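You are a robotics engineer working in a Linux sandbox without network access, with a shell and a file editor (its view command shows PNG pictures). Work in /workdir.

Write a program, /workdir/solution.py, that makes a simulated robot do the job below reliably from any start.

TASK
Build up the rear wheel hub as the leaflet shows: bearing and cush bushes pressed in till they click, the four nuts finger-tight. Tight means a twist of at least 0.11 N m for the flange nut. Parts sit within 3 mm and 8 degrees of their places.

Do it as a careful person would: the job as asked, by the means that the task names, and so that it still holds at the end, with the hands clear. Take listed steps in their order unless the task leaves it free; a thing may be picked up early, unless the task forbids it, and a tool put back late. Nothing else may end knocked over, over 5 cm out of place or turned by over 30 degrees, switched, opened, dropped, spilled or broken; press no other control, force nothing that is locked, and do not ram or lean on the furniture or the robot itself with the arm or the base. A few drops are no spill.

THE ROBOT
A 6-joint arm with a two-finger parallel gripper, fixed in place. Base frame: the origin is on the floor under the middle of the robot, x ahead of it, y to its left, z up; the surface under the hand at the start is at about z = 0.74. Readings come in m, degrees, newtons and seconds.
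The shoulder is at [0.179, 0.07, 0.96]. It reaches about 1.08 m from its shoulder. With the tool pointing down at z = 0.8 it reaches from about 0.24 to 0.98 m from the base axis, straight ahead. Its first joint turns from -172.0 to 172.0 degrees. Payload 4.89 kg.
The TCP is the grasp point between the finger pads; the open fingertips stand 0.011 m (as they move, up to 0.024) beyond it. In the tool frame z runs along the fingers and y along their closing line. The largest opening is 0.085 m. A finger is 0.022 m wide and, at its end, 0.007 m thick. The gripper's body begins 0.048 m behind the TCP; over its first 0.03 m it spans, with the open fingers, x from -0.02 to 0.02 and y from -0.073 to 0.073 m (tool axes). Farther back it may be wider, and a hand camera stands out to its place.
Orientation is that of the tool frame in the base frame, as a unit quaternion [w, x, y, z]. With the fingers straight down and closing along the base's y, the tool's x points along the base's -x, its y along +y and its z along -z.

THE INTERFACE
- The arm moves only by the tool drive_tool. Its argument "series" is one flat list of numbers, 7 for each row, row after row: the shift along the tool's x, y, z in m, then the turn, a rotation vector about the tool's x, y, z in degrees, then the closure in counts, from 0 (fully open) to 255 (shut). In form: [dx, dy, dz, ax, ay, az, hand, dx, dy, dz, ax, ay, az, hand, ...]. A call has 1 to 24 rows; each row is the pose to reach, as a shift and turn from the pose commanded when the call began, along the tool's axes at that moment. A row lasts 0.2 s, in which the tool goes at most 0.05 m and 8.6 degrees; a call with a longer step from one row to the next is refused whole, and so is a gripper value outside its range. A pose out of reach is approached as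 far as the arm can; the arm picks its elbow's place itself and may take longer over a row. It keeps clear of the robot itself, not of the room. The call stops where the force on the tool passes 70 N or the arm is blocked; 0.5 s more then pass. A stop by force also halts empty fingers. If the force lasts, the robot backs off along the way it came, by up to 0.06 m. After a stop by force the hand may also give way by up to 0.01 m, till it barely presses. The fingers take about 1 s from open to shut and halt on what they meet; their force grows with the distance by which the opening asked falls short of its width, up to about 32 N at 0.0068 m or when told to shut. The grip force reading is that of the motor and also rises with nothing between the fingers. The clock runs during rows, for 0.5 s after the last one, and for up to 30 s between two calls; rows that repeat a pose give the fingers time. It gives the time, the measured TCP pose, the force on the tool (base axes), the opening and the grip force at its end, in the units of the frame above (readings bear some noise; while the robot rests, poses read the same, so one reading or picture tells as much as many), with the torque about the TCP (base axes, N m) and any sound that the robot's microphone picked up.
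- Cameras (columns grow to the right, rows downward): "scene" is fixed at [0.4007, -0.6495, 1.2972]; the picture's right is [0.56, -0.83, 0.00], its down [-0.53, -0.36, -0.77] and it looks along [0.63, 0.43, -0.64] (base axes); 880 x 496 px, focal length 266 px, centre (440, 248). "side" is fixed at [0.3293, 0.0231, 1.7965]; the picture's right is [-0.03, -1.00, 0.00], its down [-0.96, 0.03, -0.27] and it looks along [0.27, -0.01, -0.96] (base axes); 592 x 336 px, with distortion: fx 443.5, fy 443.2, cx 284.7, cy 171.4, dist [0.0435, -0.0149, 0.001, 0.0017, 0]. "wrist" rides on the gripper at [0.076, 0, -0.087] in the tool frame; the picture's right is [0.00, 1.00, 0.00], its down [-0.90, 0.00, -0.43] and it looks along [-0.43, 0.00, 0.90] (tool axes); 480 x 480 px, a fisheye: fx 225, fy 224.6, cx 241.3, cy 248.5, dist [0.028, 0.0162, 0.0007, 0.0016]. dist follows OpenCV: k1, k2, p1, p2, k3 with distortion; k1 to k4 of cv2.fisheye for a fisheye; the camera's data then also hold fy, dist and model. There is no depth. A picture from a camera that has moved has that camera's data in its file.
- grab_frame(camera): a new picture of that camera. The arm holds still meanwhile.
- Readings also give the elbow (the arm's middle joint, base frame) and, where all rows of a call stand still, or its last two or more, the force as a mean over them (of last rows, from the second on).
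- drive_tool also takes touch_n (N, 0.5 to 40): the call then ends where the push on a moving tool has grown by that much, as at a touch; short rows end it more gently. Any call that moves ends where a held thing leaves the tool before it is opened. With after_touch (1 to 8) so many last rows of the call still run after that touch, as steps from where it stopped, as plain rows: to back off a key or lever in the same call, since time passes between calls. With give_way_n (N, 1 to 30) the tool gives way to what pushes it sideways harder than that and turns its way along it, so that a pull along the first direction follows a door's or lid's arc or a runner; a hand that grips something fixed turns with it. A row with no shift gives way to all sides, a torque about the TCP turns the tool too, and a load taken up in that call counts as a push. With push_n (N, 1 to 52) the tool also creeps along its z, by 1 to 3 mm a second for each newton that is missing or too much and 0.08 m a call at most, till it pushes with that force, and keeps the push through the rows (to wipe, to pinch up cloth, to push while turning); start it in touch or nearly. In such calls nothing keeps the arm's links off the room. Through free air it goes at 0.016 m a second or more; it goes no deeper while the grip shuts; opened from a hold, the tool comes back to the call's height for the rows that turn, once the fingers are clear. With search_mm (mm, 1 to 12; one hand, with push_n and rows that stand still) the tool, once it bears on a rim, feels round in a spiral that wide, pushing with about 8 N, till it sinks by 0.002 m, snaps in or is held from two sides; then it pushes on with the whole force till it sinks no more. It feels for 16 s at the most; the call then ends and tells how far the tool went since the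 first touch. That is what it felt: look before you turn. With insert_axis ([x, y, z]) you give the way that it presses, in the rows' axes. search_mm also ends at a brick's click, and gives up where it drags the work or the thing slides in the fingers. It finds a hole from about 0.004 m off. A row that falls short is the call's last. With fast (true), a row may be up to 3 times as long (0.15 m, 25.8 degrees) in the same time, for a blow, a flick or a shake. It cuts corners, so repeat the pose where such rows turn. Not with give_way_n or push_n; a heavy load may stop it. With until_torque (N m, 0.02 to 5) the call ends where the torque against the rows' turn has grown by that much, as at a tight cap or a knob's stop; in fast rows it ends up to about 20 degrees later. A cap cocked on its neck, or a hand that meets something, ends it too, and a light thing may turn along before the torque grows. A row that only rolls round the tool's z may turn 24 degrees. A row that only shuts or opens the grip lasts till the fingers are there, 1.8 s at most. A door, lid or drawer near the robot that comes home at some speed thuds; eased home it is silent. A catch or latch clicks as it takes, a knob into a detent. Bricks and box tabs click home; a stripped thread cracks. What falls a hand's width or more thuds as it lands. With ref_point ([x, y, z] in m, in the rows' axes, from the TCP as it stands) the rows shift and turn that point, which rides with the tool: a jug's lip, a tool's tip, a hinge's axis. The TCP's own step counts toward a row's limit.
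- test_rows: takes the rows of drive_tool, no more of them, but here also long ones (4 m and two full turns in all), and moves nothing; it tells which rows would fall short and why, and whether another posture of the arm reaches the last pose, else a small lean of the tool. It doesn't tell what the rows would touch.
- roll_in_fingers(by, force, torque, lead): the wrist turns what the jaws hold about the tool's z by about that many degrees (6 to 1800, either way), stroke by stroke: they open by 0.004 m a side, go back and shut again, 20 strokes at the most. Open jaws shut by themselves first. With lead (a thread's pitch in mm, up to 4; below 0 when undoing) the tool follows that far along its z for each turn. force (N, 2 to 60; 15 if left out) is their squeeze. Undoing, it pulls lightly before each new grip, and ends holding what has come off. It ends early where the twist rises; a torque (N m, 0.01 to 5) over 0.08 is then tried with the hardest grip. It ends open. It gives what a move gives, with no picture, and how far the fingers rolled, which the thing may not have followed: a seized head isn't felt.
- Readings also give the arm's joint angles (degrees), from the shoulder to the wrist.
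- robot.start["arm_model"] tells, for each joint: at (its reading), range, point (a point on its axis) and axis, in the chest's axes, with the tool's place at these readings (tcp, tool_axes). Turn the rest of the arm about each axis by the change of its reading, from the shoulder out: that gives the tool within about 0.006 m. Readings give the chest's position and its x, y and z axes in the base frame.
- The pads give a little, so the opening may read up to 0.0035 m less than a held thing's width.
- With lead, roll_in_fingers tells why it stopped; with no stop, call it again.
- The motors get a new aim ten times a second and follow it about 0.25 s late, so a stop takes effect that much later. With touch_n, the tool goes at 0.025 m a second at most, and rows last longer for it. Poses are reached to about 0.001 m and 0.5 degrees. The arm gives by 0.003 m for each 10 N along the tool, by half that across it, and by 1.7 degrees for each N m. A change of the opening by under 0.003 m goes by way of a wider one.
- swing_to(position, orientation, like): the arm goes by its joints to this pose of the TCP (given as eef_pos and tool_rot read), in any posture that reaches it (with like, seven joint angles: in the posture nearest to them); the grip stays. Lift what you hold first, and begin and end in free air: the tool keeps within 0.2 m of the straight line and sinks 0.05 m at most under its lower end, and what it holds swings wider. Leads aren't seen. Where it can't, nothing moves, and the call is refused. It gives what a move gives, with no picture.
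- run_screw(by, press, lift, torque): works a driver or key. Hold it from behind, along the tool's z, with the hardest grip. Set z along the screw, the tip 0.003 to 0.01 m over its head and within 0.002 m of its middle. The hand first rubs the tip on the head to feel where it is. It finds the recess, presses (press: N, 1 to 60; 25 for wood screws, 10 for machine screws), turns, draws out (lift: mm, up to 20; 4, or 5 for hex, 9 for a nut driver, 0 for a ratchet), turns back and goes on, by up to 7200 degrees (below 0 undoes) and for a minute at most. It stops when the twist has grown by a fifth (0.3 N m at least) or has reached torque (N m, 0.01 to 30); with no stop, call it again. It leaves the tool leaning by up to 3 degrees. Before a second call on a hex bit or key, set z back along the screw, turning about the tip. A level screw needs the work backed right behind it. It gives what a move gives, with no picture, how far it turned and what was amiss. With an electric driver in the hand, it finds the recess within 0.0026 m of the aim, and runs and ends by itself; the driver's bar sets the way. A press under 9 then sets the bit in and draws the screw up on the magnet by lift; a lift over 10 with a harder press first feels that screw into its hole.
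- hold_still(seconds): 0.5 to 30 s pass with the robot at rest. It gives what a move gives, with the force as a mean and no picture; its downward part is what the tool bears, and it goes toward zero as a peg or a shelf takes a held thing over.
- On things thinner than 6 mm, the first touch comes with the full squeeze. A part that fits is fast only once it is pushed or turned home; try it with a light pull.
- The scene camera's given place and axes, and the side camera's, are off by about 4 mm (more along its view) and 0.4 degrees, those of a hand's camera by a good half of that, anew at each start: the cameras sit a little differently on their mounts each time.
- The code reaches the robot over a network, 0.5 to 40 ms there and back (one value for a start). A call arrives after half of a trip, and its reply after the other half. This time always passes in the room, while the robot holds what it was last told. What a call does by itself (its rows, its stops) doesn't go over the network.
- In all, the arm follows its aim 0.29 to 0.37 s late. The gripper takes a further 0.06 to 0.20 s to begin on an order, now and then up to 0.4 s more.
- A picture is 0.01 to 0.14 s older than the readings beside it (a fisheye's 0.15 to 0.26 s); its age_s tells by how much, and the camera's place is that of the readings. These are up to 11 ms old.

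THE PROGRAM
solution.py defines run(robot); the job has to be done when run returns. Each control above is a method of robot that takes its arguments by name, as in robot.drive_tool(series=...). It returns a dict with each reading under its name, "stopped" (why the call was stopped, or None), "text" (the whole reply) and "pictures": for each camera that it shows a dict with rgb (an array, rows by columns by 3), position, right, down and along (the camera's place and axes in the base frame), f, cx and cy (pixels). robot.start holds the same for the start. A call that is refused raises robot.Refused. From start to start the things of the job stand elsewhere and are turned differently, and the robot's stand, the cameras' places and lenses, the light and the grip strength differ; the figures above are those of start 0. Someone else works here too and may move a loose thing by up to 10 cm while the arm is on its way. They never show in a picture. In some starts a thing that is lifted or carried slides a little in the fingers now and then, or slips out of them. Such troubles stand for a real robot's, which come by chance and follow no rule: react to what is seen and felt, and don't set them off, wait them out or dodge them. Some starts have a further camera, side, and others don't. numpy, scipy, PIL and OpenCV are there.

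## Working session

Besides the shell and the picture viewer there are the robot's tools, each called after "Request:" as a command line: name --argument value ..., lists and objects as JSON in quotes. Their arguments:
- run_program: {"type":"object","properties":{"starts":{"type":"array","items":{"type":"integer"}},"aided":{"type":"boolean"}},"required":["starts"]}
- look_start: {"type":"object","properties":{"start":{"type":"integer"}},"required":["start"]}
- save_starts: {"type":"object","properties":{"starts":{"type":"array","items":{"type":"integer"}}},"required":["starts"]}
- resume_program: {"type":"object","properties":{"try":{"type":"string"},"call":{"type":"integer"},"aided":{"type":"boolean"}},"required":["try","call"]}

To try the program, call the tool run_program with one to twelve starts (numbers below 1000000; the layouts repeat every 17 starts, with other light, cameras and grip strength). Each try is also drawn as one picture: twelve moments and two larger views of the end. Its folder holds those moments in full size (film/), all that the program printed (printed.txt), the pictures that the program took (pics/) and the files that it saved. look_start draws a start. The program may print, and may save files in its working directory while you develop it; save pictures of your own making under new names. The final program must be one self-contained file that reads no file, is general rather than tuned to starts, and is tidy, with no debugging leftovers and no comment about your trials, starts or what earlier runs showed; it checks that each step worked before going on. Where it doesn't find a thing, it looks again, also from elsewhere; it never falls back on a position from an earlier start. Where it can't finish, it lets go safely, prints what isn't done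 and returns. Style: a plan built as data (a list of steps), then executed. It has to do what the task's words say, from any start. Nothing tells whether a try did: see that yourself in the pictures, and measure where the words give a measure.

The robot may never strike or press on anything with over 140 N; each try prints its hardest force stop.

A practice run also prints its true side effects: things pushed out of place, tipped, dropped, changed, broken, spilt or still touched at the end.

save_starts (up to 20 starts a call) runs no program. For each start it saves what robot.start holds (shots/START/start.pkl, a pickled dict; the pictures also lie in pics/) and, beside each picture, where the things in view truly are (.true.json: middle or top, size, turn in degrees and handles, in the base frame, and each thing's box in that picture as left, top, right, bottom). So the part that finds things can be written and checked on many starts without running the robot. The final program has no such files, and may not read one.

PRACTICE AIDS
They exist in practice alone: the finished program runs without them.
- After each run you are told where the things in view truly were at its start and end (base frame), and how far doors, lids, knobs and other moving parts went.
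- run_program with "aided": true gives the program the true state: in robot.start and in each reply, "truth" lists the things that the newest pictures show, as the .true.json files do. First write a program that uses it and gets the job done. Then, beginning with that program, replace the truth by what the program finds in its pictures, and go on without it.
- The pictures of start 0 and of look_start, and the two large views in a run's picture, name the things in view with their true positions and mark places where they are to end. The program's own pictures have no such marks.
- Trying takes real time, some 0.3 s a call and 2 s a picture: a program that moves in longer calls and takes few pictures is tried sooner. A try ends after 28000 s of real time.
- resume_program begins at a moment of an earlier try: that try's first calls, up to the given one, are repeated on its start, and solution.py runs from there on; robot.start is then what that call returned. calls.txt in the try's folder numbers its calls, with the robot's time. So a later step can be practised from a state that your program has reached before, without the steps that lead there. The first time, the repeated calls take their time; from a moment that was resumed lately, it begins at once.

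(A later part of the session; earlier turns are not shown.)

```bash
cd /workdir && cat src/h_steps*; cat dev/io_.py; ls runs | tail -30
```

```text
# ---------------------------------------------------------------- fitting parts


@dataclass(frozen=True)
class Step:
    """A part and its place: so far from the hub's axis, that way from the hub's turn; heights count from the hub's top."""
    name: str
    kind: Kind
    finish: object
    mouth: float      # where the part's foot meets what it goes into
    entered: float    # where the foot is safely in
    lowest: float     # how far the hand brings the foot down
    seated: float     # the part's top when it is home
    spread: float = 0.0
    way: float = 0.0
    tier: tuple = ()  # (radius, height) of what the hand must keep clear of afterwards

    def point(self, hub, height):
        return hub.top + self.spread * heading(hub.turn + self.way) + height * UP


def insert(work, step):
    """Brings the part that is held over its place and lowers it in."""
    arm, hub, held = work.arm, work.hub, work.held
    yaw = hub.turn - wrap(held.turn, 90) * held.kind.square
    work.travel(held.pose_for(step.point(hub, step.mouth + 0.012), yaw))
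    work.check_hold()
    LOG("inhand", work, step)
    start = step.mouth + 0.003
    arm.settle(held.pose_for(step.point(hub, start), yaw))
    arm.feel((step.lowest - start) * UP, 2 if held.kind is NUT else 5, 0.0005 if held.kind is NUT else 0.0015)
    reached = (arm.place + arm.axes @ held.foot - hub.top)[2]
    LOG("lowered", work, step, reached)
    work.check_hold()
    if reached > step.entered:
        raise Trouble(f"the {step.name} does not go in")


def press(work, point, force, yaw=None):
    """Presses with shut fingers on something whose top should be at this point; returns how much higher it is."""
    arm = work.arm
    pose = Pose(point + fingertip(0) * UP, arm.pose.yaw if yaw is None else yaw)
    arm.set_opening(0)
    arm.move(Pose(at_height(pose.place, max(arm.place[2], pose.place[2] + 0.02)), pose.yaw))
    arm.grip(0)
    arm.feel(pose.place - arm.place - 0.01 * UP, force, 0.002)
    excess = arm.place[2] - pose.place[2]
    arm.move(pose.shifted(0.035 * UP))
    return excess


def drop_in(work, step):
    work.let_go()
    excess = press(work, step.point(work.hub, step.seated), 4)
    LOG("top", work, step, excess)
    if abs(excess) > 0.0015:
        raise Trouble(f"the {step.name} does not sit right")


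def press_in(work, step):
    work.let_go()
    before = work.arm.clicks
    for force in (14, 25, 38):
        excess = press(work, step.point(work.hub, step.seated), force)
        LOG("top", work, step, excess)
        if work.arm.clicks > before and abs(excess) < 0.001:
            return
    raise Trouble(f"the {step.name} has not clicked")


def lay_on(work, step):
    work.let_go()
    excess = press(work, work.hub.top + 0.033 * heading(work.arm.pose.yaw + 90) + step.seated * UP, 4)
    LOG("top", work, step, excess)
    if abs(excess) > 0.0015:
        raise Trouble(f"the {step.name} does not sit right")


def screw_on(work, step):
    """Turns the nut down stroke by stroke, the wrist following its thread, till the twist tells that it is tight."""
    arm = work.arm
    work.held, turned = None, 0.0

    def roll(by, rate, lead=THREAD_PITCH, **options):
        count, before = math.ceil(abs(by) / rate), arm.pose.yaw
        stopped = arm.drive([(0, 0, lead * angle / 360, 0, 0, angle) for angle in np.arange(1, count + 1) * by / count], **options)
        return stopped, before - arm.pose.yaw

    for _ in range(12):
        room = 160 - arm.reading["joint angles"][-1]
        stopped, by = roll(room, 23.9 if turned + room < 1900 else room / 24, until_torque=0.15)
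        turned += by
        LOG("stroke", work, step, turned, stopped)
        if stopped:
            break
        arm.grip(0.024)
        roll(-300, 23.9, 0)
        arm.grip(0.0115 if turned < 1900 else 0)
    else:
        raise Trouble(f"the {step.name} does not get tight")
    arm.grip(0.024)
    arm.move(arm.pose.backed_off(0.035))


def reseat_bushes(work):
    """Presses over each bush in turn till every one that was heard to let go has clicked again."""
    for force in (20, 30, 38):
        for way in range(0, 360, 90):
            if work.arm.clicks >= CATCHES:
                return
            point = work.hub.top + 0.033 * heading(work.hub.turn + way) + 0.016 * UP
            yaw = work.hub.turn + (90 if way % 180 == 0 else 0)
            work.travel(Pose(point + 0.06 * UP, yaw))
            press(work, point, force)
            LOG("reseat", work, way, force, work.arm.clicks)


CATCHES = 5
PLAN = [
    Step("distance tube", TUBE, drop_in, -0.012, -0.018, -0.029, -0.012),
    Step("bearing", BEARING, press_in, 0, -0.001, -0.005, 0),
    *[Step(f"cush bush {count + 1}", BUSH, press_in, 0, -0.001, -0.0105, 0.002, POCKET_RING, 90 * count) for count in range(4)],
    Step("sprocket carrier", CARRIER, drop_in, 0.002, -0.014, -0.02, 0.0215, tier=(0.056, 0.116)),
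    Step("sprocket", SPROCKET, lay_on, 0.0255, 0.024, 0.017, 0.016, tier=(0.075, 0.106)),
    *[Step(f"flange nut {count + 1}", NUT, screw_on, 0.0255, 0.0247, 0.02, 0.028, STUD_RING, way, (0.056, 0.118))
      for count, way in enumerate((45, 225, 135, 315))],
    Step("axle collar", COLLAR, drop_in, 0.0215, 0.0165, 0.011, 0.034),
]


def carry_out(work, step):
    for attempt in range(6):
        try:
            work.fetch(step.kind)
            insert(work, step)
            step.finish(work, step)
            work.tiers += [step.tier] * bool(step.tier)
            return
        except Trouble as trouble:
            print(f"{step.name}: {trouble}")
            LOG("trouble", work)
            if work.held:
                work.arm.move(work.arm.pose.shifted(0.03 * UP))
                work.put_down()
            work.bench = None
    raise Trouble("too many tries have failed")


def run(robot):
    work = Workplace(robot)
    LOG("begin", work)
    left = list(PLAN)
    try:
        work.hub = measure_hub(work.arm, find_hub(work.arm))
        while left:
            if left[0].kind is COLLAR:
                reseat_bushes(work)
            carry_out(work, left[0])
            left.pop(0)
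    except Trouble as trouble:
        print(f"Stopped: {trouble}. Not done: {', '.join(step.name for step in left)}.")
    if work.hub:
        work.travel(Pose(work.hub.spot(-0.1, 0, 0.25), work.hub.turn))
    LOG("end", work)
import json, glob, cv2, numpy as np, re
def load(f):
    d=json.load(open(f[:-4]+'.json')); d['rgb']=cv2.imread(f)[:,:,::-1].copy(); return d
def wrist(run): return sorted(glob.glob(f'/workdir/runs/{run}/pics/*wrist.png'))
def truth(layout):
    T={}
    for f in glob.glob(f'/workdir/shots/{layout%17}/pics/*.true.json'):
        for t in json.load(open(f))['things']:
            T[(t['name'],round(t['centre'][0],2),round(t['centre'][1],2))]=t
    return list(T.values())
def lib(*parts):
    import types,sys
    src=''.join(open(f).read() for f in sorted(glob.glob('/workdir/src/[a-y]_*.py')) if not parts or f.split('/')[-1][0] in parts)
    m=types.ModuleType('lib'); sys.modules['lib']=m; exec(compile(src,'lib','exec'),m.__dict__); return m
def view(L,f,opening=0.085,mount=np.zeros(6)):
    import math
    d=load(f)
    A=np.array([d['right'],d['down'],d['along']]).T
    c,s=math.cos(math.radians(25.5)),math.sin(math.radians(25.5))
    B=np.array([[0,1,0],[-c,0,-s],[-s,0,c]]).T
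    R=A@B.T
    p=np.array(d['position'])-R@np.array([0.076,0,-0.087])
    yaw=math.degrees(math.atan2(-R[0,1],R[1,1])); tilt=math.degrees(math.asin(R[:,2]@L.heading(yaw)))
    return L.View(d,L.Pose(p,yaw,tilt),opening,np.array(mount))
HUBS={0:(0.66,0.03,0),1:(0.487,-0.52,-45),2:(0.81,-0.026,0),3:(0.523,-0.481,-45),4:(0.411,-0.59,-45),5:(0.559,-0.449,-45),6:(0.453,-0.557,-45),7:(0.454,-0.557,-45),8:(0.523,-0.56,-45),9:(0.66,-0.071,0),10:(0.454,-0.632,-45),11:(0.695,0.313,45),12:(0.815,0.025,0),13:(0.556,-0.521,-45),14:(0.526,-0.488,-45),15:(0.562,-0.521,-45),16:(0.478,0.451,50)}
np.set_printoptions(precision=4, suppress=True, linewidth=170)
def survey(L,run):
    import pickle
    h=pickle.load(open(f'/workdir/runs/{run}/hub.pkl','rb'))
    return L.Hub(h['top'],h['turn']),[view(L,f,0.085,h['mount']) for f in wrist(run)[-6:]]
017_start25
017_start26
017_start27
017_start28
018_start29
018_start30
018_start31
018_start32
018_start33
019_start34
019_start45
020_start34
020_start35
020_start36
020_start37
020_start38
020_start44
020_start45
020_start47
020_start49
020_start50
021_start34
022_start52
022_start53
022_start54
022_start55
022_start61
022_start62
022_start64
022_start66
```

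```bash
cd /workdir && for s in 52 54; do echo "== $s"; grep -v stroke runs/022_start$s/log.txt | cut -c1-190; done
```

```text
== 52
    0 #0 begin
   61 #43 survey hub [ 0.4882 -0.5161  0.828 ] -45.1 ['rier', 'cket', 'bush', ' nut', 'bush', 'bush', 'bush', 'ring', 'ring', ' nut', ' nut', ' nut', ' nut', 'tube', 'ring', 'llar']
   74 #45 inspect distance tube -> distance tube 0.95 yaw/tilt -50 0 at [ 0.3446 -0.8353] turn 0.0 | true distance tube [-0.4, -0.3] -142.0 0
   80 #49 took distance tube opening 0.02 foot [0.0, -0.0, 55.6] off [0.2, 0.1, 0.5] yaw/tilt -50.0 0
   85 #51 inhand opening 0.02 true-thought [0.7, -0.3, -0.1] turn 0.0 tilt 0
   89 #54 lowered distance tube reached -29.0 off [0.2, -0.1] F [0.2, 0.0, -0.3]
  100 #60 top distance tube excess -0.1 clicks 0
  104 #62 inspect bearing -> bearing 0.95 yaw/tilt -80 0 at [ 0.6261 -0.5544] turn 0.0 | true wheel bearing [0.1, -0.4] -49.0 0
  115 #67 took bearing opening 0.04 foot [0.0, -0.0, 28.7] off [-0.0, 0.3, 0.4] yaw/tilt 0.0 0
  120 #69 inhand opening 0.04 true-thought [-0.5, 0.2, 0.3] turn 0.0 tilt 0
  122 #72 lowered bearing reached -4.8 off [0.1, -0.4] F [-0.1, -0.7, -0.6]
      heard snap at 132.3
  133 #78 top bearing excess 0.1 clicks 1
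  136 #80 inspect cush bush -> cush bush 0.8 yaw/tilt -50 0 at [ 0.3363 -0.5092] turn 0.0 | true cush bush [0.3, -0.2] -43.0 0
PRINT cush bush 1: the fingers missed the cush bush
  144 #85 trouble clicks 1 []
  162 #98 survey hub [ 0.4882 -0.5161  0.828 ] -45.1 ['rier', 'cket', 'bush', 'bush', ' nut', 'bush', 'bush', 'ring', ' nut', ' nut', ' nut', 'bush', 'llar']
  175 #100 inspect cush bush -> cush bush 0.85 yaw/tilt -50 0 at [ 0.3248 -0.4574] turn 0.0 | true cush bush [-0.2, -0.4] -61.0 0
  181 #104 took cush bush opening 0.02 foot [0.1, -0.0, 35.7] off [0.3, 0.2, -0.3] yaw/tilt -50.0 0
  186 #106 inhand opening 0.02 true-thought [-0.4, 0.1, -2.7] turn 0.0 tilt 0
  189 #109 lowered cush bush 1 reached -10.6 off [-0.3, 0.2] F [0.7, -0.1, 0.1]
      heard snap at 198.0
  199 #115 top cush bush 1 excess 0.3 clicks 2
  203 #117 inspect cush bush -> cush bush 0.78 yaw/tilt -50 0 at [ 0.2318 -0.4065] turn 0.0 | true cush bush [-0.2, 0.5] -166.0 0
  209 #121 took cush bush opening 0.02 foot [-0.1, -0.0, 36.0] off [0.0, 0.1, 0.0] yaw/tilt -50.0 0
  213 #123 inhand opening 0.02 true-thought [-0.4, 0.7, 0.1] turn 0.0 tilt 0
  217 #126 lowered cush bush 2 reached -10.3 off [-0.5, 0.2] F [-0.1, 0.6, -0.7]
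      heard snap at 226.0
  227 #132 top cush bush 2 excess 0.1 clicks 3
  230 #134 inspect cush bush -> cush bush 0.68 yaw/tilt -50 0 at [ 0.3473 -0.605 ] turn 0.0 | true cush bush [0.3, -0.0] 66.0 0
  236 #138 took cush bush opening 0.02 foot [0.1, -0.0, 36.3] off [-0.3, -0.2, 0.3] yaw/tilt -50.0 0
  240 #140 inhand opening 0.02 true-thought [-0.3, 0.6, -0.1] turn -0.0 tilt 0
  244 #143 lowered cush bush 3 reached -10.6 off [-0.2, -0.5] F [0.1, -0.1, -0.5]
      heard snap at 253.1
  254 #149 top cush bush 3 excess 0.2 clicks 4
  258 #151 inspect cush bush -> cush bush 0.78 yaw/tilt -50 0 at [ 0.2607 -0.5686] turn 0.0 | true cush bush [-0.3, 0.4] -154.0 0
  263 #155 took cush bush opening 0.02 foot [-0.3, -0.0, 36.0] off [-0.1, 0.0, 0.0] yaw/tilt -50.0 0
      heard thud at 267.1
      stop: stopped in row 11: the held thing left the tool; the commanded pose is now the measured one
PRINT cush bush 4: the arm was stopped: stopped in row 11: the held thing left the tool; the commanded pose is now the measured one
  267 #157 trouble clicks 4 []
PRINT Stopped: the cush bush has slipped out of the fingers. Not done: cush bush 4, sprocket carrier, sprocket, flange nut 1, flange nut 2, flange nut 3, flange nut 4, axle collar.
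  280 #162 end clicks 4 [('rier', [0.39, -0.728, 0.761], 0), ('cket', [0.546, -0.267, 0.757], 0), ('llar', [0.593, -0.592, 0.75], 0), ('bush', [0.287, -0.562, 0.752], 0), (' nut', [0.778, -0
== 54
    0 #0 begin
   64 #43 survey hub [ 0.5234 -0.4811  0.828 ] -44.97 ['rier', 'cket', 'bush', 'bush', 'tube', 'ring', 'llar', ' nut', 'ring', 'ring', 'bush', 'llar', ' nut', ' nut', 'bush', ' nut', ' nut']
   77 #45 inspect distance tube -> distance tube 0.9 yaw/tilt -50 0 at [ 0.4367 -0.3294] turn 0.0 | true distance tube [-0.3, 0.6] 15.0 0
   83 #49 took distance tube opening 0.02 foot [-0.5, -0.0, 55.0] off [0.0, 0.7, -0.1] yaw/tilt -50.0 0
   87 #51 inhand opening 0.02 true-thought [-0.8, 0.2, 0.5] turn 0.0 tilt 0
   91 #54 lowered distance tube reached -28.7 off [-0.5, -0.2] F [-0.3, 1.2, 1.0]
  102 #60 top distance tube excess 0.1 clicks 0
  105 #62 inspect bearing -> bearing 0.89 yaw/tilt -50 0 at [ 0.3911 -0.4183] turn 0.0 | true wheel bearing [0.1, -0.3] -87.0 0
  111 #66 took bearing opening 0.04 foot [0.5, -0.0, 28.4] off [0.0, -0.5, 0.1] yaw/tilt -50.0 0
  115 #68 inhand opening 0.04 true-thought [-0.0, 0.3, 0.3] turn 0.0 tilt 0
  118 #71 lowered bearing reached -4.7 off [0.1, -0.4] F [0.8, 0.3, -0.7]
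      heard snap at 127.8
  129 #77 top bearing excess 0.2 clicks 1
  132 #79 inspect cush bush -> cush bush 0.8 yaw/tilt -50 0 at [ 0.5893 -0.5649] turn 0.0 | true cush bush [-0.7, 0.1] -142.0 0
  138 #83 took cush bush opening 0.02 foot [-0.4, -0.0, 36.6] off [-0.4, 0.1, 0.6] yaw/tilt -40.0 0
  142 #85 inhand opening 0.02 true-thought [0.6, 0.2, -0.2] turn 0.0 tilt 1
  145 #88 lowered cush bush 1 reached -1.7 off [-0.1, -0.0] F [0.0, -0.2, 1.4]
      heard snap at 154.4
  156 #94 top cush bush 1 excess 0.2 clicks 2
  159 #96 inspect cush bush -> cush bush 0.75 yaw/tilt -40 0 at [ 0.3872 -0.3104] turn 0.0 | true cush bush [0.2, 0.6] -8.0 0
  165 #100 took cush bush opening 0.02 foot [0.4, -0.0, 36.9] off [0.2, -0.5, 0.9] yaw/tilt -40.0 0
  170 #102 inhand opening 0.02 true-thought [-0.7, 0.3, -0.3] turn -0.0 tilt 0
  173 #105 lowered cush bush 2 reached -10.9 off [-0.2, -0.0] F [0.0, 0.4, 0.1]
      heard snap at 182.4
  184 #111 top cush bush 2 excess 0.0 clicks 3
  188 #113 inspect cush bush -> cush bush 0.85 yaw/tilt -50 0 at [ 0.2198 -0.4322] turn 0.0 | true cush bush [-0.2, 0.8] 138.0 0
  194 #117 took cush bush opening 0.02 foot [0.1, -0.0, 36.1] off [-0.1, -0.1, 0.1] yaw/tilt -50.0 0
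  198 #119 inhand opening 0.02 true-thought [-0.1, -0.2, -0.2] turn -0.0 tilt 0
  201 #122 lowered cush bush 3 reached -1.6 off [0.1, 0.2] F [-0.1, 1.2, 0.7]
      heard snap at 210.1
  211 #128 top cush bush 3 excess 0.3 clicks 4
  215 #130 inspect cush bush -> cush bush 0.85 yaw/tilt -50 0 at [ 0.3072 -0.7285] turn 0.0 | true cush bush [-0.8, -0.5] 7.0 0
  221 #134 took cush bush opening 0.02 foot [0.5, -0.0, 35.6] off [0.6, -0.3, -0.4] yaw/tilt -50.0 0
  226 #136 inhand opening 0.02 true-thought [-0.1, 0.6, -0.5] turn 0.0 tilt 0
  228 #139 lowered cush bush 4 reached -1.0 off [-0.4, -0.6] F [0.1, 0.5, -0.1]
      heard snap at 237.9
  239 #145 top cush bush 4 excess 0.1 clicks 5
  242 #147 inspect sprocket carrier -> sprocket carrier 0.81 yaw/tilt 0 0 at [ 0.4269 -0.6293] turn -20.61 | true sprocket carrier [-0.1, -0.3] -111.0 0
  252 #152 took sprocket carrier opening 0.04 foot [0.5, -0.0, 50.4] off [0.8, 0.2, 0.5] yaw/tilt -20.61 0
  256 #154 inhand opening 0.04 true-thought [0.1, -0.3, -0.3] turn 0.24 tilt 0
  259 #157 lowered sprocket carrier reached -1.4 off [-0.2, 0.1] F [0.7, 0.0, -3.3]
PRINT sprocket carrier: the sprocket carrier does not go in
  259 #157 trouble clicks 5 []
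  287 #175 survey hub [ 0.5234 -0.4811  0.828 ] -44.97 ['rier', 'cket', 'llar', ' nut', 'ring', 'ring', ' nut', ' nut', 'llar', 'llar']
  301 #177 inspect sprocket carrier -> sprocket carrier 0.79 yaw/tilt 0 0 at [ 0.3866 -0.3474] turn -44.97 | true sprocket carrier [-0.4, -0.4] -135.0 0
  311 #182 took sprocket carrier opening 0.04 foot [-0.1, -0.0, 49.4] off [0.0, 0.0, -0.5] yaw/tilt -44.97 0
  315 #184 inhand opening 0.04 true-thought [-0.3, 0.3, 0.5] turn -0.03 tilt 0
  318 #187 lowered sprocket carrier reached -0.7 off [0.3, -0.1] F [-0.6, 0.9, -3.2]
PRINT sprocket carrier: the sprocket carrier does not go in
  318 #187 trouble clicks 5 []
  346 #205 survey hub [ 0.5234 -0.4811  0.828 ] -44.97 ['rier', 'cket', 'llar', ' nut', 'ring', 'ring', 'llar', ' nut', 'llar', 'llar']
  358 #207 inspect sprocket carrier -> sprocket carrier 0.8 yaw/tilt 0 0 at [ 0.3867 -0.348 ] turn -45.06 | true sprocket carrier [-0.3, -0.0] -135.0 0
  368 #212 took sprocket carrier opening 0.04 foot [-0.7, -0.0, 50.1] off [-0.0, 0.8, 0.2] yaw/tilt -45.06 0
  372 #214 inhand opening 0.04 true-thought [0.0, 0.1, -0.2] turn 0.07 tilt 0
  377 #217 lowered sprocket carrier reached -16.0 off [-0.3, -0.1] F [0.5, 0.2, -3.5]
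  387 #223 top sprocket carrier excess 0.5 clicks 5
  390 #225 inspect sprocket -> sprocket 0.94 yaw/tilt -45 0 at [ 0.661  -0.2986] turn 43.45 | true bright drive sprocket [0.0, -0.6] -136.0 0
  397 #229 took sprocket opening 0.05 foot [-0.2, -45.7, 19.5] off [-0.3, -0.2, 0.3] yaw/tilt -46.55 0
  402 #231 inhand opening 0.05 true-thought [0.9, -0.6, 0.4] turn 0.31 tilt 1
  404 #234 lowered sprocket reached 22.92 off [0.8, -0.2] F [-1.2, 1.2, -5.1]
  415 #240 top sprocket excess 0.1 clicks 5
  420 #242 inspect flange nut -> flange nut 0.83 yaw/tilt -150 0 at [ 0.6606 -0.486 ] turn 0.0 | true flange nut [0.6, -0.0] -21.0 0
  426 #246 took flange nut opening 0.01 foot [0.0, -0.0, 29.7] off [-0.0, 0.0, 0.0] yaw/tilt -150.0 0
  431 #248 inhand opening 0.01 true-thought [0.1, 0.4, -0.2] turn -0.0 tilt 0
  435 #251 lowered flange nut 1 reached 24.0 off [0.4, 0.3] F [0.1, 0.0, 0.7]
      heard pop at 505.7
      stop: stopped in row 18: the torque grew by the amount asked; the commanded pose is now the measured one
  511 #284 inspect flange nut -> flange nut 1.0 yaw/tilt -140 0 at [ 0.5436 -0.3407] turn 0.0 | true flange nut [0.6, 0.3] 56.0 0
  517 #288 took flange nut opening 0.01 foot [0.2, -0.0, 30.0] off [-0.3, -0.0, 0.3] yaw/tilt -140.0 0
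  522 #290 inhand opening 0.01 true-thought [-0.3, -0.0, 0.3] turn -0.0 tilt 0
  526 #293 lowered flange nut 2 reached 24.9 off [-0.1, -0.5] F [0.5, 0.8, -0.5]
PRINT flange nut 2: the flange nut 2 does not go in
  526 #293 trouble clicks 4 []
  554 #311 survey hub [ 0.5234 -0.4811  0.828 ] -44.97 [' nut', 'llar', 'ring', 'ring', 'llar', 'llar']
  566 #313 inspect flange nut -> flange nut 1.0 yaw/tilt -40 0 at [ 0.3875 -0.3442] turn 0.0 | true flange nut [-0.5, -0.2] 160.0 0
  572 #317 took flange nut opening 0.01 foot [-0.1, -0.0, 29.9] off [-0.5, -0.3, 0.2] yaw/tilt -40.0 0
  576 #319 inhand opening 0.01 true-thought [0.2, -0.1, -0.4] turn -0.0 tilt 1
  580 #322 lowered flange nut 2 reached 23.3 off [-0.3, -0.4] F [0.1, 0.0, -0.5]
      heard pop, snap at 597.6
      heard pop, snap, pop, pop at 650.6
      stop: stopped in row 18: the torque grew by the amount asked; the commanded pose is now the measured one
      heard snap at 651.9
  656 #355 inspect axle collar -> axle collar 0.84 yaw/tilt -110 0 at [ 0.2843 -0.5547] turn 0.0 | true axle collar [0.3, -0.7] -64.0 0
  663 #358 inspect axle collar -> flange nut 0.66 yaw/tilt -70 8 at [ 0.8889 -0.4314] turn 0.0 | true flange nut [-0.1, 0.6] 147.0 0
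  669 #362 took flange nut opening 0.01 foot [1.6, -0.0, 29.7] off [0.0, 0.6, -0.1] yaw/tilt -70.0 8
  682 #368 inspect flange nut -> flange nut 0.94 yaw/tilt -70 8 at [ 0.3601 -0.3742] turn 0.0 | true flange nut [-0.9, -0.2] 140.0 0
  688 #372 took flange nut opening 0.01 foot [0.3, -0.0, 30.4] off [0.0, -0.3, 0.7] yaw/tilt -70.0 0
  692 #374 inhand opening 0.01 true-thought [-0.2, -0.0, -0.6] turn -0.0 tilt 0
      heard snap at 695.5
  696 #377 lowered flange nut 3 reached 23.6 off [-0.5, 0.3] F [0.2, -0.8, 0.5]
      heard pop, snap at 767.1
      stop: stopped in row 18: the torque grew by the amount asked; the commanded pose is now the measured one
  774 #410 inspect axle collar -> flange nut 0.71 yaw/tilt -120 0 at [ 0.921  -0.3076] turn 0.0 | true flange nut [0.0, 0.4] 25.0 0
  780 #414 took flange nut opening 0.01 foot [-0.3, -0.0, 29.8] off [-0.1, 0.4, 0.1] yaw/tilt -130.0 0
  785 #416 inhand opening 0.01 true-thought [-0.8, -0.0, 0.4] turn 0.0 tilt 0
      heard snap at 788.8
  789 #419 lowered flange nut 4 reached 23.5 off [-0.2, 0.1] F [0.0, -0.2, -0.9]
      heard pop, pop at 791.1
      heard snap at 792.8
      heard pop, snap at 801.4
      heard snap, pop at 812.1
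      heard pop, snap at 821.7
      heard pop, snap at 836.9
      heard pop, snap at 840.2
      heard pop at 852.9
      heard pop, snap, pop at 863.6
      stop: stopped in row 18: the torque grew by the amount asked; the commanded pose is now the measured one
      heard snap at 864.7
      heard snap, pop, snap at 879.8
  881 #456 reseat 0 20 4
      heard snap at 892.4
  893 #461 reseat 90 20 5
  897 #463 inspect axle collar -> axle collar 0.97 yaw/tilt -40 0 at [ 0.2848 -0.555 ] turn 0.0 | true axle collar [0.8, -1.0] -64.0 0
  903 #467 took axle collar opening 0.02 foot [-1.1, -0.0, 35.2] off [-1.1, 0.5, 0.1] yaw/tilt -40.0 0
  907 #469 inhand opening 0.02 true-thought [0.5, 0.2, -0.1] turn 0.0 tilt 1
  911 #472 lowered axle collar reached 14.1 off [0.1, 0.2] F [-1.0, 1.0, 4.3]
  920 #478 top axle collar excess 0.1 clicks 5
  922 #479 end clicks 5 []
```

View /workdir/start0/pics/000_side.png

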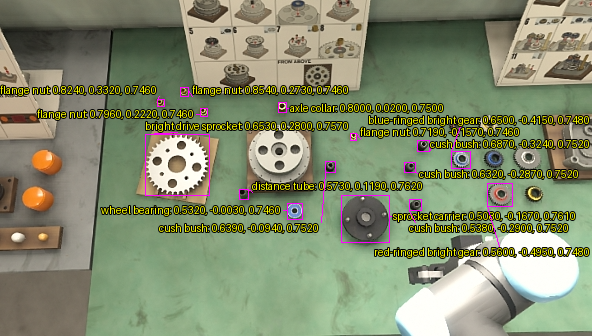

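```bash
cd /workdir && for s in 53 55 61 62 64 66; do echo "== $s"; grep -v stroke runs/022_start$s/log.txt | grep -E -B4 'PRINT|end ' | grep -v '^--' | cut -c1-170; done
```

```text
== 53
  675 #356 took axle collar opening 0.02 foot [-0.3, -0.0, 35.4] off [-0.4, 0.1, 0.3] yaw/tilt 20.0 0
  679 #358 inhand opening 0.02 true-thought [0.6, 0.3, 0.2] turn -0.0 tilt 0
  682 #361 lowered axle collar reached 13.8 off [-0.2, 0.1] F [-1.4, 0.2, 4.1]
  691 #367 top axle collar excess 0.0 clicks 5
  693 #368 end clicks 5 []
== 55
  184 #114 inspect cush bush -> cush bush 0.78 yaw/tilt -50 0 at [ 0.1623 -0.631 ] turn 0.0 | true cush bush [-0.7, 1.0] -5.0 0
  190 #118 took cush bush opening 0.02 foot [-0.0, -0.0, 36.0] off [0.5, 0.5, 0.0] yaw/tilt -50.0 0
  194 #120 inhand opening 0.02 true-thought [-0.8, 0.3, -0.3] turn -0.0 tilt 1
  196 #123 lowered cush bush 3 reached -0.9 off [-0.5, -0.2] F [-0.2, 0.3, 0.8]
PRINT cush bush 3: the cush bush 3 does not go in
  551 #306 inhand opening 0.01 true-thought [-1.1, 0.1, 0.1] turn 0.0 tilt 1
  555 #309 lowered flange nut 3 reached 23.4 off [-0.1, 0.4] F [0.2, 0.1, -1.5]
      stop: stopped in row 20: the torque grew by the amount asked; the commanded pose is now the measured one
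  630 #342 inspect flange nut -> flange nut 0.61 yaw/tilt -150 0 at [ 0.72   -0.3946] turn 0.0 | true flange nut [0.0, 0.4] -142.0 0
PRINT flange nut 4: the fingers missed the flange nut
  807 #427 took axle collar opening 0.02 foot [0.3, -0.0, 35.1] off [0.4, -0.1, 0.0] yaw/tilt 40.0 0
  812 #429 inhand opening 0.02 true-thought [-0.4, 0.0, -0.2] turn -0.0 tilt 0
  816 #432 lowered axle collar reached 14.2 off [0.3, -0.2] F [0.1, 0.5, 0.4]
  824 #438 top axle collar excess 0.0 clicks 5
  826 #439 end clicks 5 []
== 61
   81 #46 inspect distance tube -> distance tube 0.63 yaw/tilt -110 0 at [ 0.5184 -0.5349] turn 0.0 | true distance tube [-0.6, -0.9] 45.0 0
   87 #50 took distance tube opening 0.02 foot [-0.1, -0.0, 55.7] off [-0.1, 0.1, 0.6] yaw/tilt -110.0 0
   92 #52 inhand opening 0.02 true-thought [1.6, -0.2, -0.2] turn 0.0 tilt 0
   95 #55 lowered distance tube reached -12.4 off [-0.3, -0.0] F [0.6, -1.2, 0.2]
PRINT distance tube: the distance tube does not go in
  248 #143 inspect cush bush -> cush bush 0.85 yaw/tilt -10 0 at [ 0.3351 -0.7011] turn 0.0 | true cush bush [0.1, -0.1] -165.0 0
  254 #147 took cush bush opening 0.02 foot [0.3, -0.0, 35.3] off [0.2, 0.1, -0.7] yaw/tilt -10.0 0
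  258 #149 inhand opening 0.02 true-thought [0.4, 0.0, -0.3] turn 0.0 tilt 1
  261 #152 lowered cush bush 3 reached -1.0 off [0.3, -0.1] F [0.1, 0.9, -0.3]
PRINT cush bush 3: the cush bush 3 does not go in
  518 #289 inhand opening 0.01 true-thought [0.8, -0.5, 0.1] turn -0.0 tilt 0
      heard snap at 521.7
  522 #292 lowered flange nut 2 reached 23.5 off [0.1, 0.2] F [0.5, -0.5, 0.7]
      stop: stopped in row 19: the torque grew by the amount asked; the commanded pose is now the measured one
PRINT flange nut 3: the hand cannot get at the axle collar
  593 #323 trouble clicks 5 []
  612 #336 survey hub [ 0.4523 -0.6228  0.828 ] -45.09 ['llar', 'ring', 'ring', 'llar', 'llar', 'llar']
PRINT flange nut 3: the hand cannot get at the axle collar
  612 #336 trouble clicks 5 []
  641 #349 survey hub [ 0.4523 -0.6228  0.828 ] -45.09 ['llar', 'ring', 'ring', ' nut', 'llar', 'llar']
PRINT flange nut 3: the hand cannot get at the axle collar
  641 #349 trouble clicks 5 []
  668 #362 survey hub [ 0.4523 -0.6228  0.828 ] -45.09 ['llar', 'ring', 'ring', 'llar', 'llar']
PRINT flange nut 3: the hand cannot get at the axle collar
  668 #362 trouble clicks 5 []
  696 #375 survey hub [ 0.4523 -0.6228  0.828 ] -45.09 ['llar', 'ring', 'ring', 'llar', 'llar']
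  709 #377 inspect axle collar -> axle collar 0.83 yaw/tilt -50 0 at [ 0.1079 -0.8672] turn 0.0 | true axle collar [-0.1, -0.2] -174.0 0
PRINT flange nut 3: the hand cannot get at the axle collar
  709 #377 trouble clicks 5 []
  728 #390 survey hub [ 0.4523 -0.6228  0.828 ] -45.09 ['llar', 'ring', 'ring', 'llar', 'llar', 'llar']
  741 #392 inspect axle collar -> axle collar 0.89 yaw/tilt -50 0 at [ 0.1078 -0.867 ] turn 0.0 | true axle collar [-0.2, 0.0] -174.0 0
PRINT flange nut 3: the hand cannot get at the axle collar
  741 #392 trouble clicks 5 []
PRINT Stopped: too many tries have failed. Not done: flange nut 3, flange nut 4, axle collar.
  746 #394 end clicks 5 [('llar', [0.108, -0.867, 0.75], 0), (' nut', [0.745, -0.585, 0.746], 0), (' nut', [0.802, -0.655, 0.746], 0)]
== 62
    0 #0 begin
   64 #44 survey hub [0.6929 0.3111 0.828 ] 44.92 ['rier', 'cket', 'bush', ' nut', 'bush', ' nut', 'ring', 'llar', 'tube', 'bush', 'bush', ' nut', 'ring', 'llar']
   82 #47 inspect distance tube -> cush bush 0.37 yaw/tilt -110 0 at [0.748  0.3846] turn 0.0 | true distance tube [2.0, -2.4] -170.0 0
PRINT distance tube: the distance tube is not where it was seen
  116 #63 inspect distance tube -> distance tube 0.53 yaw/tilt 70 0 at [0.7452 0.3855] turn 0.0 | true distance tube [-0.8, -1.5] -170.0 0
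  124 #68 took distance tube opening 0.02 foot [-0.1, -0.0, 55.1] off [-0.3, -0.1, -0.0] yaw/tilt 50.0 0
  128 #70 inhand opening 0.02 true-thought [-1.9, -0.4, 0.2] turn 0.0 tilt 0
  130 #73 lowered distance tube reached -12.0 off [-0.1, 0.2] F [0.9, 1.0, -0.4]
PRINT distance tube: the distance tube does not go in
  179 #97 took distance tube opening 0.02 foot [0.3, -0.0, 55.7] off [0.5, -0.2, 0.6] yaw/tilt 40.0 0
  183 #99 inhand opening 0.02 true-thought [-0.6, -0.4, 0.3] turn 0.0 tilt 1
  187 #102 lowered distance tube reached -29.0 off [-0.2, 0.0] F [-0.7, 0.1, -2.0]
  198 #108 top distance tube excess -0.2 clicks 0
PRINT bearing: the hand cannot get at the bearing
  198 #108 trouble clicks 0 []
  215 #121 survey hub [0.6929 0.3111 0.828 ] 44.92 ['rier', 'cket', 'bush', ' nut', 'bush', ' nut', 'ring', 'llar', 'llar', 'bush', 'bush', ' nut', 'ring', 'llar']
PRINT bearing: the hand cannot get at the bearing
  215 #121 trouble clicks 0 []
  242 #134 survey hub [0.6929 0.3111 0.828 ] 44.92 ['rier', 'cket', 'bush', ' nut', 'bush', ' nut', 'ring', 'llar', ' nut', 'bush', 'bush', 'llar', 'ring', 'llar']
  255 #136 inspect bearing -> bearing 0.47 yaw/tilt 40 8 at [ 1.     -0.0116] turn 0.0 | true cush bush [189.0, -79.6] -157.0 0
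PRINT bearing: the bearing is not where it was seen
  255 #136 trouble clicks 0 []
  273 #149 survey hub [0.6929 0.3111 0.828 ] 44.92 ['rier', 'cket', 'bush', ' nut', 'bush', ' nut', 'ring', 'ring', 'llar', 'bush', 'bush', 'llar', 'ring', 'llar']
  288 #151 inspect bearing -> bearing 0.39 yaw/tilt -10 22 at [ 1.0554 -0.0658] turn 0.0 | true cush bush [244.4, -133.8] -157.0 0
PRINT bearing: the bearing is not where it was seen
  288 #151 trouble clicks 0 []
  307 #164 survey hub [0.6929 0.3111 0.828 ] 44.92 ['rier', 'cket', 'bush', ' nut', 'bush', ' nut', 'ring', 'ring', 'llar', 'bush', 'bush', ' nut', 'ring', 'llar']
PRINT bearing: the hand cannot get at the bearing
  364 #189 inspect bearing -> bearing 0.56 yaw/tilt -10 8 at [0.5664 0.1076] turn 0.0 | true flange nut [-6.6, -118.4] -38.0 0
  369 #193 took bearing opening 0.04 foot [0.3, -0.0, 28.7] off [0.5, 0.3, 0.4] yaw/tilt -10.0 0
  374 #195 inhand opening 0.04 true-thought [-232.0, -327.2, 101.6] turn -0.0 tilt 0
  377 #198 lowered bearing reached -0.3 off [-0.1, -0.1] F [0.7, 1.1, 0.5]
PRINT bearing: the bearing does not go in
  377 #198 trouble clicks 0 []
PRINT Stopped: too many tries have failed. Not done: bearing, cush bush 1, cush bush 2, cush bush 3, cush bush 4, sprocket carrier, sprocket, flange nut 1, flange nut 2, 
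  391 #205 end clicks 0 [('rier', [0.939, 0.215, 0.761], 0), ('cket', [0.517, 0.397, 0.757], 0), ('llar', [0.777, 0.244, 0.75], 0), ('ring', [1.089, 0.24, 0.746], 0), ('b
== 64
  302 #182 inhand opening 0.05 true-thought [-0.7, -0.8, -0.3] turn 0.17 tilt 1
  304 #185 lowered sprocket reached 23.12 off [0.7, 0.1] F [0.7, 0.1, -5.9]
  314 #191 top sprocket excess -0.2 clicks 5
  318 #193 inspect flange nut -> distance tube 0.31 yaw/tilt -40 0 at [ 0.386  -0.5395] turn 0.0 | true flange nut [-1.0, 1.5] -145.0 0
PRINT flange nut 1: the flange nut is not where it was seen
  747 #389 took axle collar opening 0.02 foot [0.1, -0.0, 34.8] off [0.2, 0.1, -0.3] yaw/tilt 40.0 0
  753 #391 inhand opening 0.02 true-thought [-0.4, -0.4, 0.4] turn -0.0 tilt 0
  756 #394 lowered axle collar reached 14.3 off [-0.3, 0.3] F [0.9, 0.7, 0.4]
  765 #400 top axle collar excess -0.1 clicks 5
  768 #401 end clicks 5 []
== 66
  137 #79 inspect cush bush -> cush bush 0.95 yaw/tilt -40 0 at [ 0.3636 -0.4907] turn 0.0 | true cush bush [-0.4, 0.3] 39.0 0
  143 #83 took cush bush opening 0.02 foot [-0.2, -0.0, 36.0] off [0.0, 0.5, 0.0] yaw/tilt -40.0 0
  148 #85 inhand opening 0.02 true-thought [-0.7, 0.5, 0.1] turn 0.0 tilt 0
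  150 #88 lowered cush bush 1 reached -0.8 off [-0.3, -0.2] F [-0.5, -0.1, 0.2]
PRINT cush bush 1: the cush bush 1 does not go in
  208 #117 lowered cush bush 1 reached -1.6 off [-0.2, -0.3] F [0.2, 0.7, 0.7]
      heard snap at 217.3
  218 #123 top cush bush 1 excess 0.3 clicks 2
  222 #125 inspect cush bush -> cush bush 0.88 yaw/tilt -20 0 at [ 0.4364 -0.5901] turn 0.0 | true cush bush [-0.6, -0.1] -168.0 0
PRINT cush bush 2: the fingers missed the cush bush
  865 #436 took axle collar opening 0.02 foot [-0.2, -0.0, 36.1] off [-0.4, -1.3, 1.0] yaw/tilt -10.0 0
  869 #438 inhand opening 0.02 true-thought [0.4, -0.1, 0.1] turn 0.0 tilt 0
  873 #441 lowered axle collar reached 14.2 off [0.2, -0.3] F [0.3, -0.4, 0.3]
  882 #447 top axle collar excess 0.2 clicks 5
  884 #448 end clicks 5 []
```

```bash
cd /workdir && cat runs/022_start*/log.txt | grep -E 'inhand|lowered' | awk '{$1="";$2=""; print}' | paste - - | sed 's/inhand opening [0-9.]* true-thought//; s/lowered//' | sort -k9 | cut -c1-150 | sed 's/  */ /g' | grep -E 'carrier|nut|collar|sprocket'; ls runs/022_start54 ; ls start0/pics; ls
```

```text
 [-0.3, 0.3, 0.5] turn -0.03 tilt 0	 sprocket carrier reached -0.7 off [0.3, -0.1] F [-0.6, 0.9, -3.2]
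 [0.1, -0.3, -0.3] turn 0.24 tilt 0	 sprocket carrier reached -1.4 off [-0.2, 0.1] F [0.7, 0.0, -3.3]
 [0.6, 0.4, -0.2] turn -0.07 tilt 0	 sprocket carrier reached -15.5 off [-0.0, 0.2] F [0.2, -0.9, -2.3]
 [-0.2, 0.3, -0.2] turn -0.05 tilt 0	 sprocket carrier reached -15.7 off [-0.1, 0.2] F [-0.5, -0.5, -2.3]
 [-0.0, 0.1, 0.2] turn 0.1 tilt 0	 sprocket carrier reached -15.8 off [-0.1, 0.2] F [0.1, 0.2, -2.2]
 [-0.7, -0.4, -0.3] turn 0.18 tilt 1	 sprocket carrier reached -15.9 off [-0.5, 0.3] F [-0.3, -0.4, -2.3]
 [0.0, 0.1, -0.2] turn 0.07 tilt 0	 sprocket carrier reached -16.0 off [-0.3, -0.1] F [0.5, 0.2, -3.5]
 [-0.1, -0.6, 0.3] turn 0.19 tilt 0	 sprocket carrier reached -16.1 off [-0.3, 0.6] F [-0.1, 0.1, -2.8]
 [0.6, 0.3, 0.2] turn -0.0 tilt 0	 axle collar reached 13.8 off [-0.2, 0.1] F [-1.4, 0.2, 4.1]
 [0.5, 0.2, -0.1] turn 0.0 tilt 1	 axle collar reached 14.1 off [0.1, 0.2] F [-1.0, 1.0, 4.3]
 [0.4, -0.1, 0.1] turn 0.0 tilt 0	 axle collar reached 14.2 off [0.2, -0.3] F [0.3, -0.4, 0.3]
 [-0.4, 0.0, -0.2] turn -0.0 tilt 0	 axle collar reached 14.2 off [0.3, -0.2] F [0.1, 0.5, 0.4]
 [-0.4, -0.4, 0.4] turn -0.0 tilt 0	 axle collar reached 14.3 off [-0.3, 0.3] F [0.9, 0.7, 0.4]
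 [-1.1, 0.1, 0.1] turn -0.0 tilt 1	 flange nut 1 reached 23.4 off [-0.1, 0.1] F [-1.0, 1.0, -2.0]
 [0.2, -0.2, -0.3] turn -0.0 tilt 0	 flange nut 1 reached 23.6 off [0.3, 0.4] F [-1.7, 0.0, 0.3]
 [0.7, 0.3, -0.0] turn 0.0 tilt 0	 flange nut 1 reached 23.7 off [-0.2, 0.4] F [-1.4, 2.2, -0.4]
 [-0.9, -0.0, 0.4] turn -0.0 tilt 0	 flange nut 1 reached 23.8 off [0.3, 0.1] F [0.2, 0.5, 0.3]
 [-0.4, -0.2, -0.0] turn -0.0 tilt 0	 flange nut 1 reached 24.0 off [0.2, -1.0] F [1.3, -3.0, -0.4]
 [0.1, 0.4, -0.2] turn -0.0 tilt 0	 flange nut 1 reached 24.0 off [0.4, 0.3] F [0.1, 0.0, 0.7]
 [0.2, -0.1, -0.4] turn -0.0 tilt 1	 flange nut 2 reached 23.3 off [-0.3, -0.4] F [0.1, 0.0, -0.5]
 [-0.5, -0.4, -0.2] turn 0.0 tilt 1	 flange nut 2 reached 23.5 off [-0.0, 0.3] F [-1.2, 0.6, -1.0]
 [0.8, -0.5, 0.1] turn -0.0 tilt 0	 flange nut 2 reached 23.5 off [0.1, 0.2] F [0.5, -0.5, 0.7]
 [-0.0, 0.2, 0.5] turn -0.0 tilt 0	 flange nut 2 reached 23.7 off [-0.3, 0.4] F [0.7, 1.2, 1.4]
 [0.6, -0.2, 0.3] turn 0.0 tilt 1	 flange nut 2 reached 23.7 off [0.1, -0.1] F [-0.5, 0.5, -1.2]
 [0.4, -0.1, 0.4] turn -0.0 tilt 0	 flange nut 2 reached 23.9 off [-0.1, -0.0] F [-0.6, 0.5, -2.2]
 [-0.3, -0.0, 0.3] turn -0.0 tilt 0	 flange nut 2 reached 24.9 off [-0.1, -0.5] F [0.5, 0.8, -0.5]
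 [-1.1, 0.1, 0.1] turn 0.0 tilt 1	 flange nut 3 reached 23.4 off [-0.1, 0.4] F [0.2, 0.1, -1.5]
 [0.1, -0.4, 0.5] turn 0.0 tilt 1	 flange nut 3 reached 23.41 off [0.1, 0.5] F [1.0, -1.0, -1.6]
 [-0.2, -0.0, -0.6] turn -0.0 tilt 0	 flange nut 3 reached 23.6 off [-0.5, 0.3] F [0.2, -0.8, 0.5]
 [1.0, -0.6, 0.6] turn 0.0 tilt 0	 flange nut 3 reached 23.7 off [-0.0, 0.1] F [0.0, -0.5, -0.9]
 [0.0, -0.4, 0.1] turn -0.0 tilt 0	 flange nut 3 reached 23.7 off [-0.1, -0.2] F [-0.2, -1.2, 0.6]
 [-0.8, -0.0, 0.4] turn 0.0 tilt 0	 flange nut 4 reached 23.5 off [-0.2, 0.1] F [0.0, -0.2, -0.9]
 [0.4, -0.3, 0.5] turn -0.0 tilt 0	 flange nut 4 reached 23.6 off [-0.0, -0.4] F [-2.1, -1.4, -0.1]
 [-1.0, 0.7, 0.4] turn 0.0 tilt 1	 flange nut 4 reached 23.6 off [-0.2, 0.3] F [-0.8, 0.2, -1.7]
 [0.2, -0.7, -0.7] turn -0.0 tilt 1	 flange nut 4 reached 23.7 off [-0.0, 0.1] F [1.5, -2.4, -1.3]
 [-0.4, 0.3, 0.2] turn -0.0 tilt 0	 flange nut 4 reached 23.9 off [-0.2, -0.1] F [-1.1, 0.7, 0.1]
 [0.5, -1.2, -0.2] turn 0.19 tilt 0	 sprocket reached 22.37 off [0.0, 0.2] F [0.3, 0.0, -6.1]
 [0.9, -0.6, 0.4] turn 0.31 tilt 1	 sprocket reached 22.92 off [0.8, -0.2] F [-1.2, 1.2, -5.1]
 [-0.7, -0.8, -0.3] turn 0.17 tilt 1	 sprocket reached 23.12 off [0.7, 0.1] F [0.7, 0.1, -5.9]
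 [0.1, -1.1, -0.2] turn -0.03 tilt 1	 sprocket reached 23.25 off [0.5, 0.5] F [-0.4, -1.0, -5.2]
 [-0.1, -0.7, 0.5] turn 0.09 tilt 1	 sprocket reached 23.26 off [0.3, 0.5] F [0.0, -0.9, -3.7]
 [-0.4, -0.6, 0.1] turn 0.16 tilt 1	 sprocket reached 23.3 off [-0.0, 0.8] F [-0.4, -0.2, -5.2]
calls.txt
film
film.png
log.txt
pics
printed.txt
shots.pkl
solution.py
000_scene.json
000_scene.png
000_side.json
000_side.png
000_wrist.json
000_wrist.png
dev
pics
runs
shots
show_start.py
solution.py
src
start0
v
```

```bash
cd /workdir && sed -n '/lowered flange nut 1/,/lowered flange nut 2/p;/lowered flange nut 4/,/reseat/p' runs/022_start54/log.txt | cut -c1-150 | grep -v -E 'inspect|took|inhand'; for s in 53 55 61 64 66; do echo $s $(grep heard runs/022_start$s/log.txt | tail -n +6 | sed 's/ *heard//; s/ at /@/'); done; grep STOP runs/022_start*/log.txt | sed 's/.*stroke//; s/lean.*F/F/' | cut -c1-100
```

```text
  435 #251 lowered flange nut 1 reached 24.0 off [0.4, 0.3] F [0.1, 0.0, 0.7]
  437 #252 stroke 170 [-0.5, 0.4, 53.1] lean [1.2, 3.8] F [-0.4, 0.6, -0.5] T [0.03, -0.03, -0.03] op 0.01 
  446 #256 stroke 470 [0.1, 0.2, 52.2] lean [-1.3, 2.5] F [-0.1, -0.4, -0.6] T [0.01, 0.03, 0.04] op 0.01 
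  456 #260 stroke 769 [0.1, 0.1, 51.0] lean [1.2, 3.8] F [0.1, 0.2, 0.1] T [-0.05, 0.02, 0.02] op 0.01 
  465 #264 stroke 1070 [0.1, -0.2, 50.7] lean [-3.2, 3.1] F [-3.0, 0.3, 0.2] T [0.01, 0.09, 0.02] op 0.01 
  474 #268 stroke 1369 [0.0, 0.1, 49.7] lean [-2.5, -1.3] F [-0.7, 0.9, 0.4] T [-0.02, -0.01, 0.02] op 0.01 
  484 #272 stroke 1670 [0.1, -0.1, 48.6] lean [1.3, -2.5] F [0.0, 0.8, 1.2] T [-0.01, 0.0, 0.05] op 0.01 
  496 #276 stroke 1970 [0.2, -0.0, 47.6] lean [1.2, 3.8] F [0.7, 0.3, -0.1] T [-0.02, 0.01, 0.01] op 0.01 
      heard pop at 505.7
      stop: stopped in row 18: the torque grew by the amount asked; the commanded pose is now the measured one
  506 #280 stroke 2173 [0.0, 0.3, 46.9] lean [-1.7, -1.0] F [-1.2, 1.9, -0.3] T [0.07, -0.03, -0.15] op 0.01 STOP
  526 #293 lowered flange nut 2 reached 24.9 off [-0.1, -0.5] F [0.5, 0.8, -0.5]
  789 #419 lowered flange nut 4 reached 23.5 off [-0.2, 0.1] F [0.0, -0.2, -0.9]
      heard pop, pop at 791.1
  791 #420 stroke 175 [0.1, -0.3, 52.6] lean [4.3, -5.8] F [1.4, -3.9, 1.1] T [-0.07, -0.05, 0.02] op 0.01 
      heard snap at 792.8
      heard pop, snap at 801.4
  801 #424 stroke 475 [-0.3, 0.3, 51.7] lean [-1.2, 2.6] F [0.8, -1.3, -0.4] T [-0.08, 0.0, 0.01] op 0.01 
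      heard snap, pop at 812.1
  812 #428 stroke 775 [0.1, -0.2, 50.0] lean [0.0, -0.0] F [2.9, -0.6, 0.3] T [0.01, -0.08, -0.02] op 0.01 
      heard pop, snap at 821.7
  822 #432 stroke 1075 [0.0, 0.0, 49.5] lean [1.9, -0.7] F [0.7, -0.8, -0.6] T [0.03, 0.0, -0.01] op 0.01 
  831 #436 stroke 1375 [-0.7, 0.4, 48.5] lean [-3.8, 1.4] F [-1.9, 1.1, 0.1] T [0.05, 0.08, 0.02] op 0.01 
      heard pop, snap at 836.9
      heard pop, snap at 840.2
  840 #440 stroke 1675 [-0.2, 0.1, 47.0] lean [-0.5, 4.4] F [-0.1, 0.6, 0.0] T [0.01, 0.02, -0.02] op 0.01 
      heard pop at 852.9
  853 #444 stroke 1975 [-0.2, 0.3, 46.3] lean [-1.2, 2.6] F [-0.1, -0.3, -1.9] T [0.01, 0.02, 0.04] op 0.01 
      heard pop, snap, pop at 863.6
      stop: stopped in row 18: the torque grew by the amount asked; the commanded pose is now the measured one
  864 #448 stroke 2173 [-0.3, 0.5, 45.7] lean [-4.5, -0.4] F [2.4, 0.6, 0.6] T [0.01, -0.01, -0.22] op 0.01 STOP
      heard snap at 864.7
      heard snap, pop, snap at 879.8
  881 #456 reseat 0 20 4
53 pop@319.2 snap, pop@321.5 pop@346.4 snap@355.6 snap@413.6 pop, pop@416.1 snap@421.8 pop@505.0 snap@514.1 pop, snap@532.0 pop@556.2 snap, snap@569.3 pop@600.3 pop@603.5 snap, snap@609.1
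55 pop@690.2 snap@796.8
61 pop, pop@430.6 snap, pop, snap@433.0 snap@521.7
64 pop@456.9 pop, pop@459.2 snap@460.6 pop, snap@468.1 snap@469.1 pop, pop@550.5 snap@551.5 pop, snap@555.9 snap, snap, pop@559.2 pop, snap@568.9 pop, snap@575.3 pop@578.7 snap@588.2 pop, snap@597.9 pop, pop@619.7 snap@620.9 pop, snap@648.9 snap, snap@655.2 pop@694.0 pop, snap@720.6 snap@737.2
66 pop@395.3 snap@441.2 pop@452.7 pop@459.4 snap@462.8 pop, snap@469.4 pop, snap@492.5 snap@514.7 pop@777.8 pop, snap@797.1 snap@818.4
 2172 [-0.5, 0.3, 46.6] F [0.0, -1.5, -0.6] T [0.02, -0.04, -0.14] op 0.01 STOP
 2170 [0.4, -0.1, 45.9] F [0.8, -0.6, -0.4] T [0.03, -0.06, -0.2] op 0.01 STOP
 2154 [-0.3, -0.4, 45.3] F [-0.2, -0.6, 0.3] T [0.08, 0.02, -0.17] op 0.01 STOP
 2191 [-0.7, -0.7, 46.2] F [0.0, 0.8, 0.1] T [0.01, -0.01, -0.19] op 0.01 STOP
 2173 [0.0, 0.3, 46.9] F [-1.2, 1.9, -0.3] T [0.07, -0.03, -0.15] op 0.01 STOP
 2172 [-0.4, -0.3, 46.3] F [0.1, -0.7, -0.2] T [-0.04, -0.02, -0.24] op 0.01 STOP
 2175 [0.3, -0.1, 47.5] F [-0.9, -1.1, 0.4] T [-0.01, -0.01, -0.14] op 0.01 STOP
 2173 [-0.3, 0.5, 45.7] F [2.4, 0.6, 0.6] T [0.01, -0.01, -0.22] op 0.01 STOP
 2173 [0.2, 0.7, 46.5] F [0.5, -0.5, -0.1] T [0.0, -0.04, -0.17] op 0.01 STOP
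 2199 [0.1, -0.0, 46.6] F [-0.2, -0.1, 0.3] T [-0.02, -0.01, -0.16] op 0.01 STOP
 2205 [0.1, -0.1, 46.2] F [-0.1, 0.5, -0.1] T [-0.07, 0.01, -0.19] op 0.01 STOP
 2173 [0.2, 0.3, 46.6] F [1.4, -0.3, 0.1] T [0.0, -0.04, -0.2] op 0.01 STOP
 2175 [0.4, 0.1, 46.0] F [1.1, 0.3, -0.3] T [0.05, -0.02, -0.19] op 0.01 STOP
 2198 [0.2, 0.0, 46.8] F [0.1, -0.1, 0.7] T [-0.02, 0.01, -0.22] op 0.01 STOP
 2184 [-0.1, 0.2, 46.1] F [0.2, -0.4, 0.7] T [0.01, -0.04, -0.14] op 0.01 STOP
 2172 [-0.1, 0.1, 46.4] F [1.9, 0.1, 0.3] T [-0.04, 0.01, -0.13] op 0.01 STOP
 2173 [0.2, -0.8, 46.2] F [-3.1, 0.3, 0.0] T [-0.02, 0.01, -0.18] op 0.01 STOP
 2192 [0.1, 0.3, 46.1] F [2.5, 0.6, 0.3] T [0.01, -0.03, -0.22] op 0.01 STOP
 2170 [0.4, -0.2, 47.9] F [1.2, -0.3, 0.1] T [-0.02, 0.07, -0.16] op 0.01 STOP
 2171 [-0.4, -0.2, 46.8] F [0.2, 0.8, 1.0] T [0.01, -0.03, -0.15] op 0.01 STOP
 2190 [-0.1, -0.0, 46.1] F [-0.1, -1.2, 0.3] T [-0.04, -0.05, -0.17] op 0.01 STOP
 2173 [0.1, -0.4, 46.7] F [0.4, -0.4, -1.4] T [0.02, 0.0, -0.23] op 0.01 STOP
```

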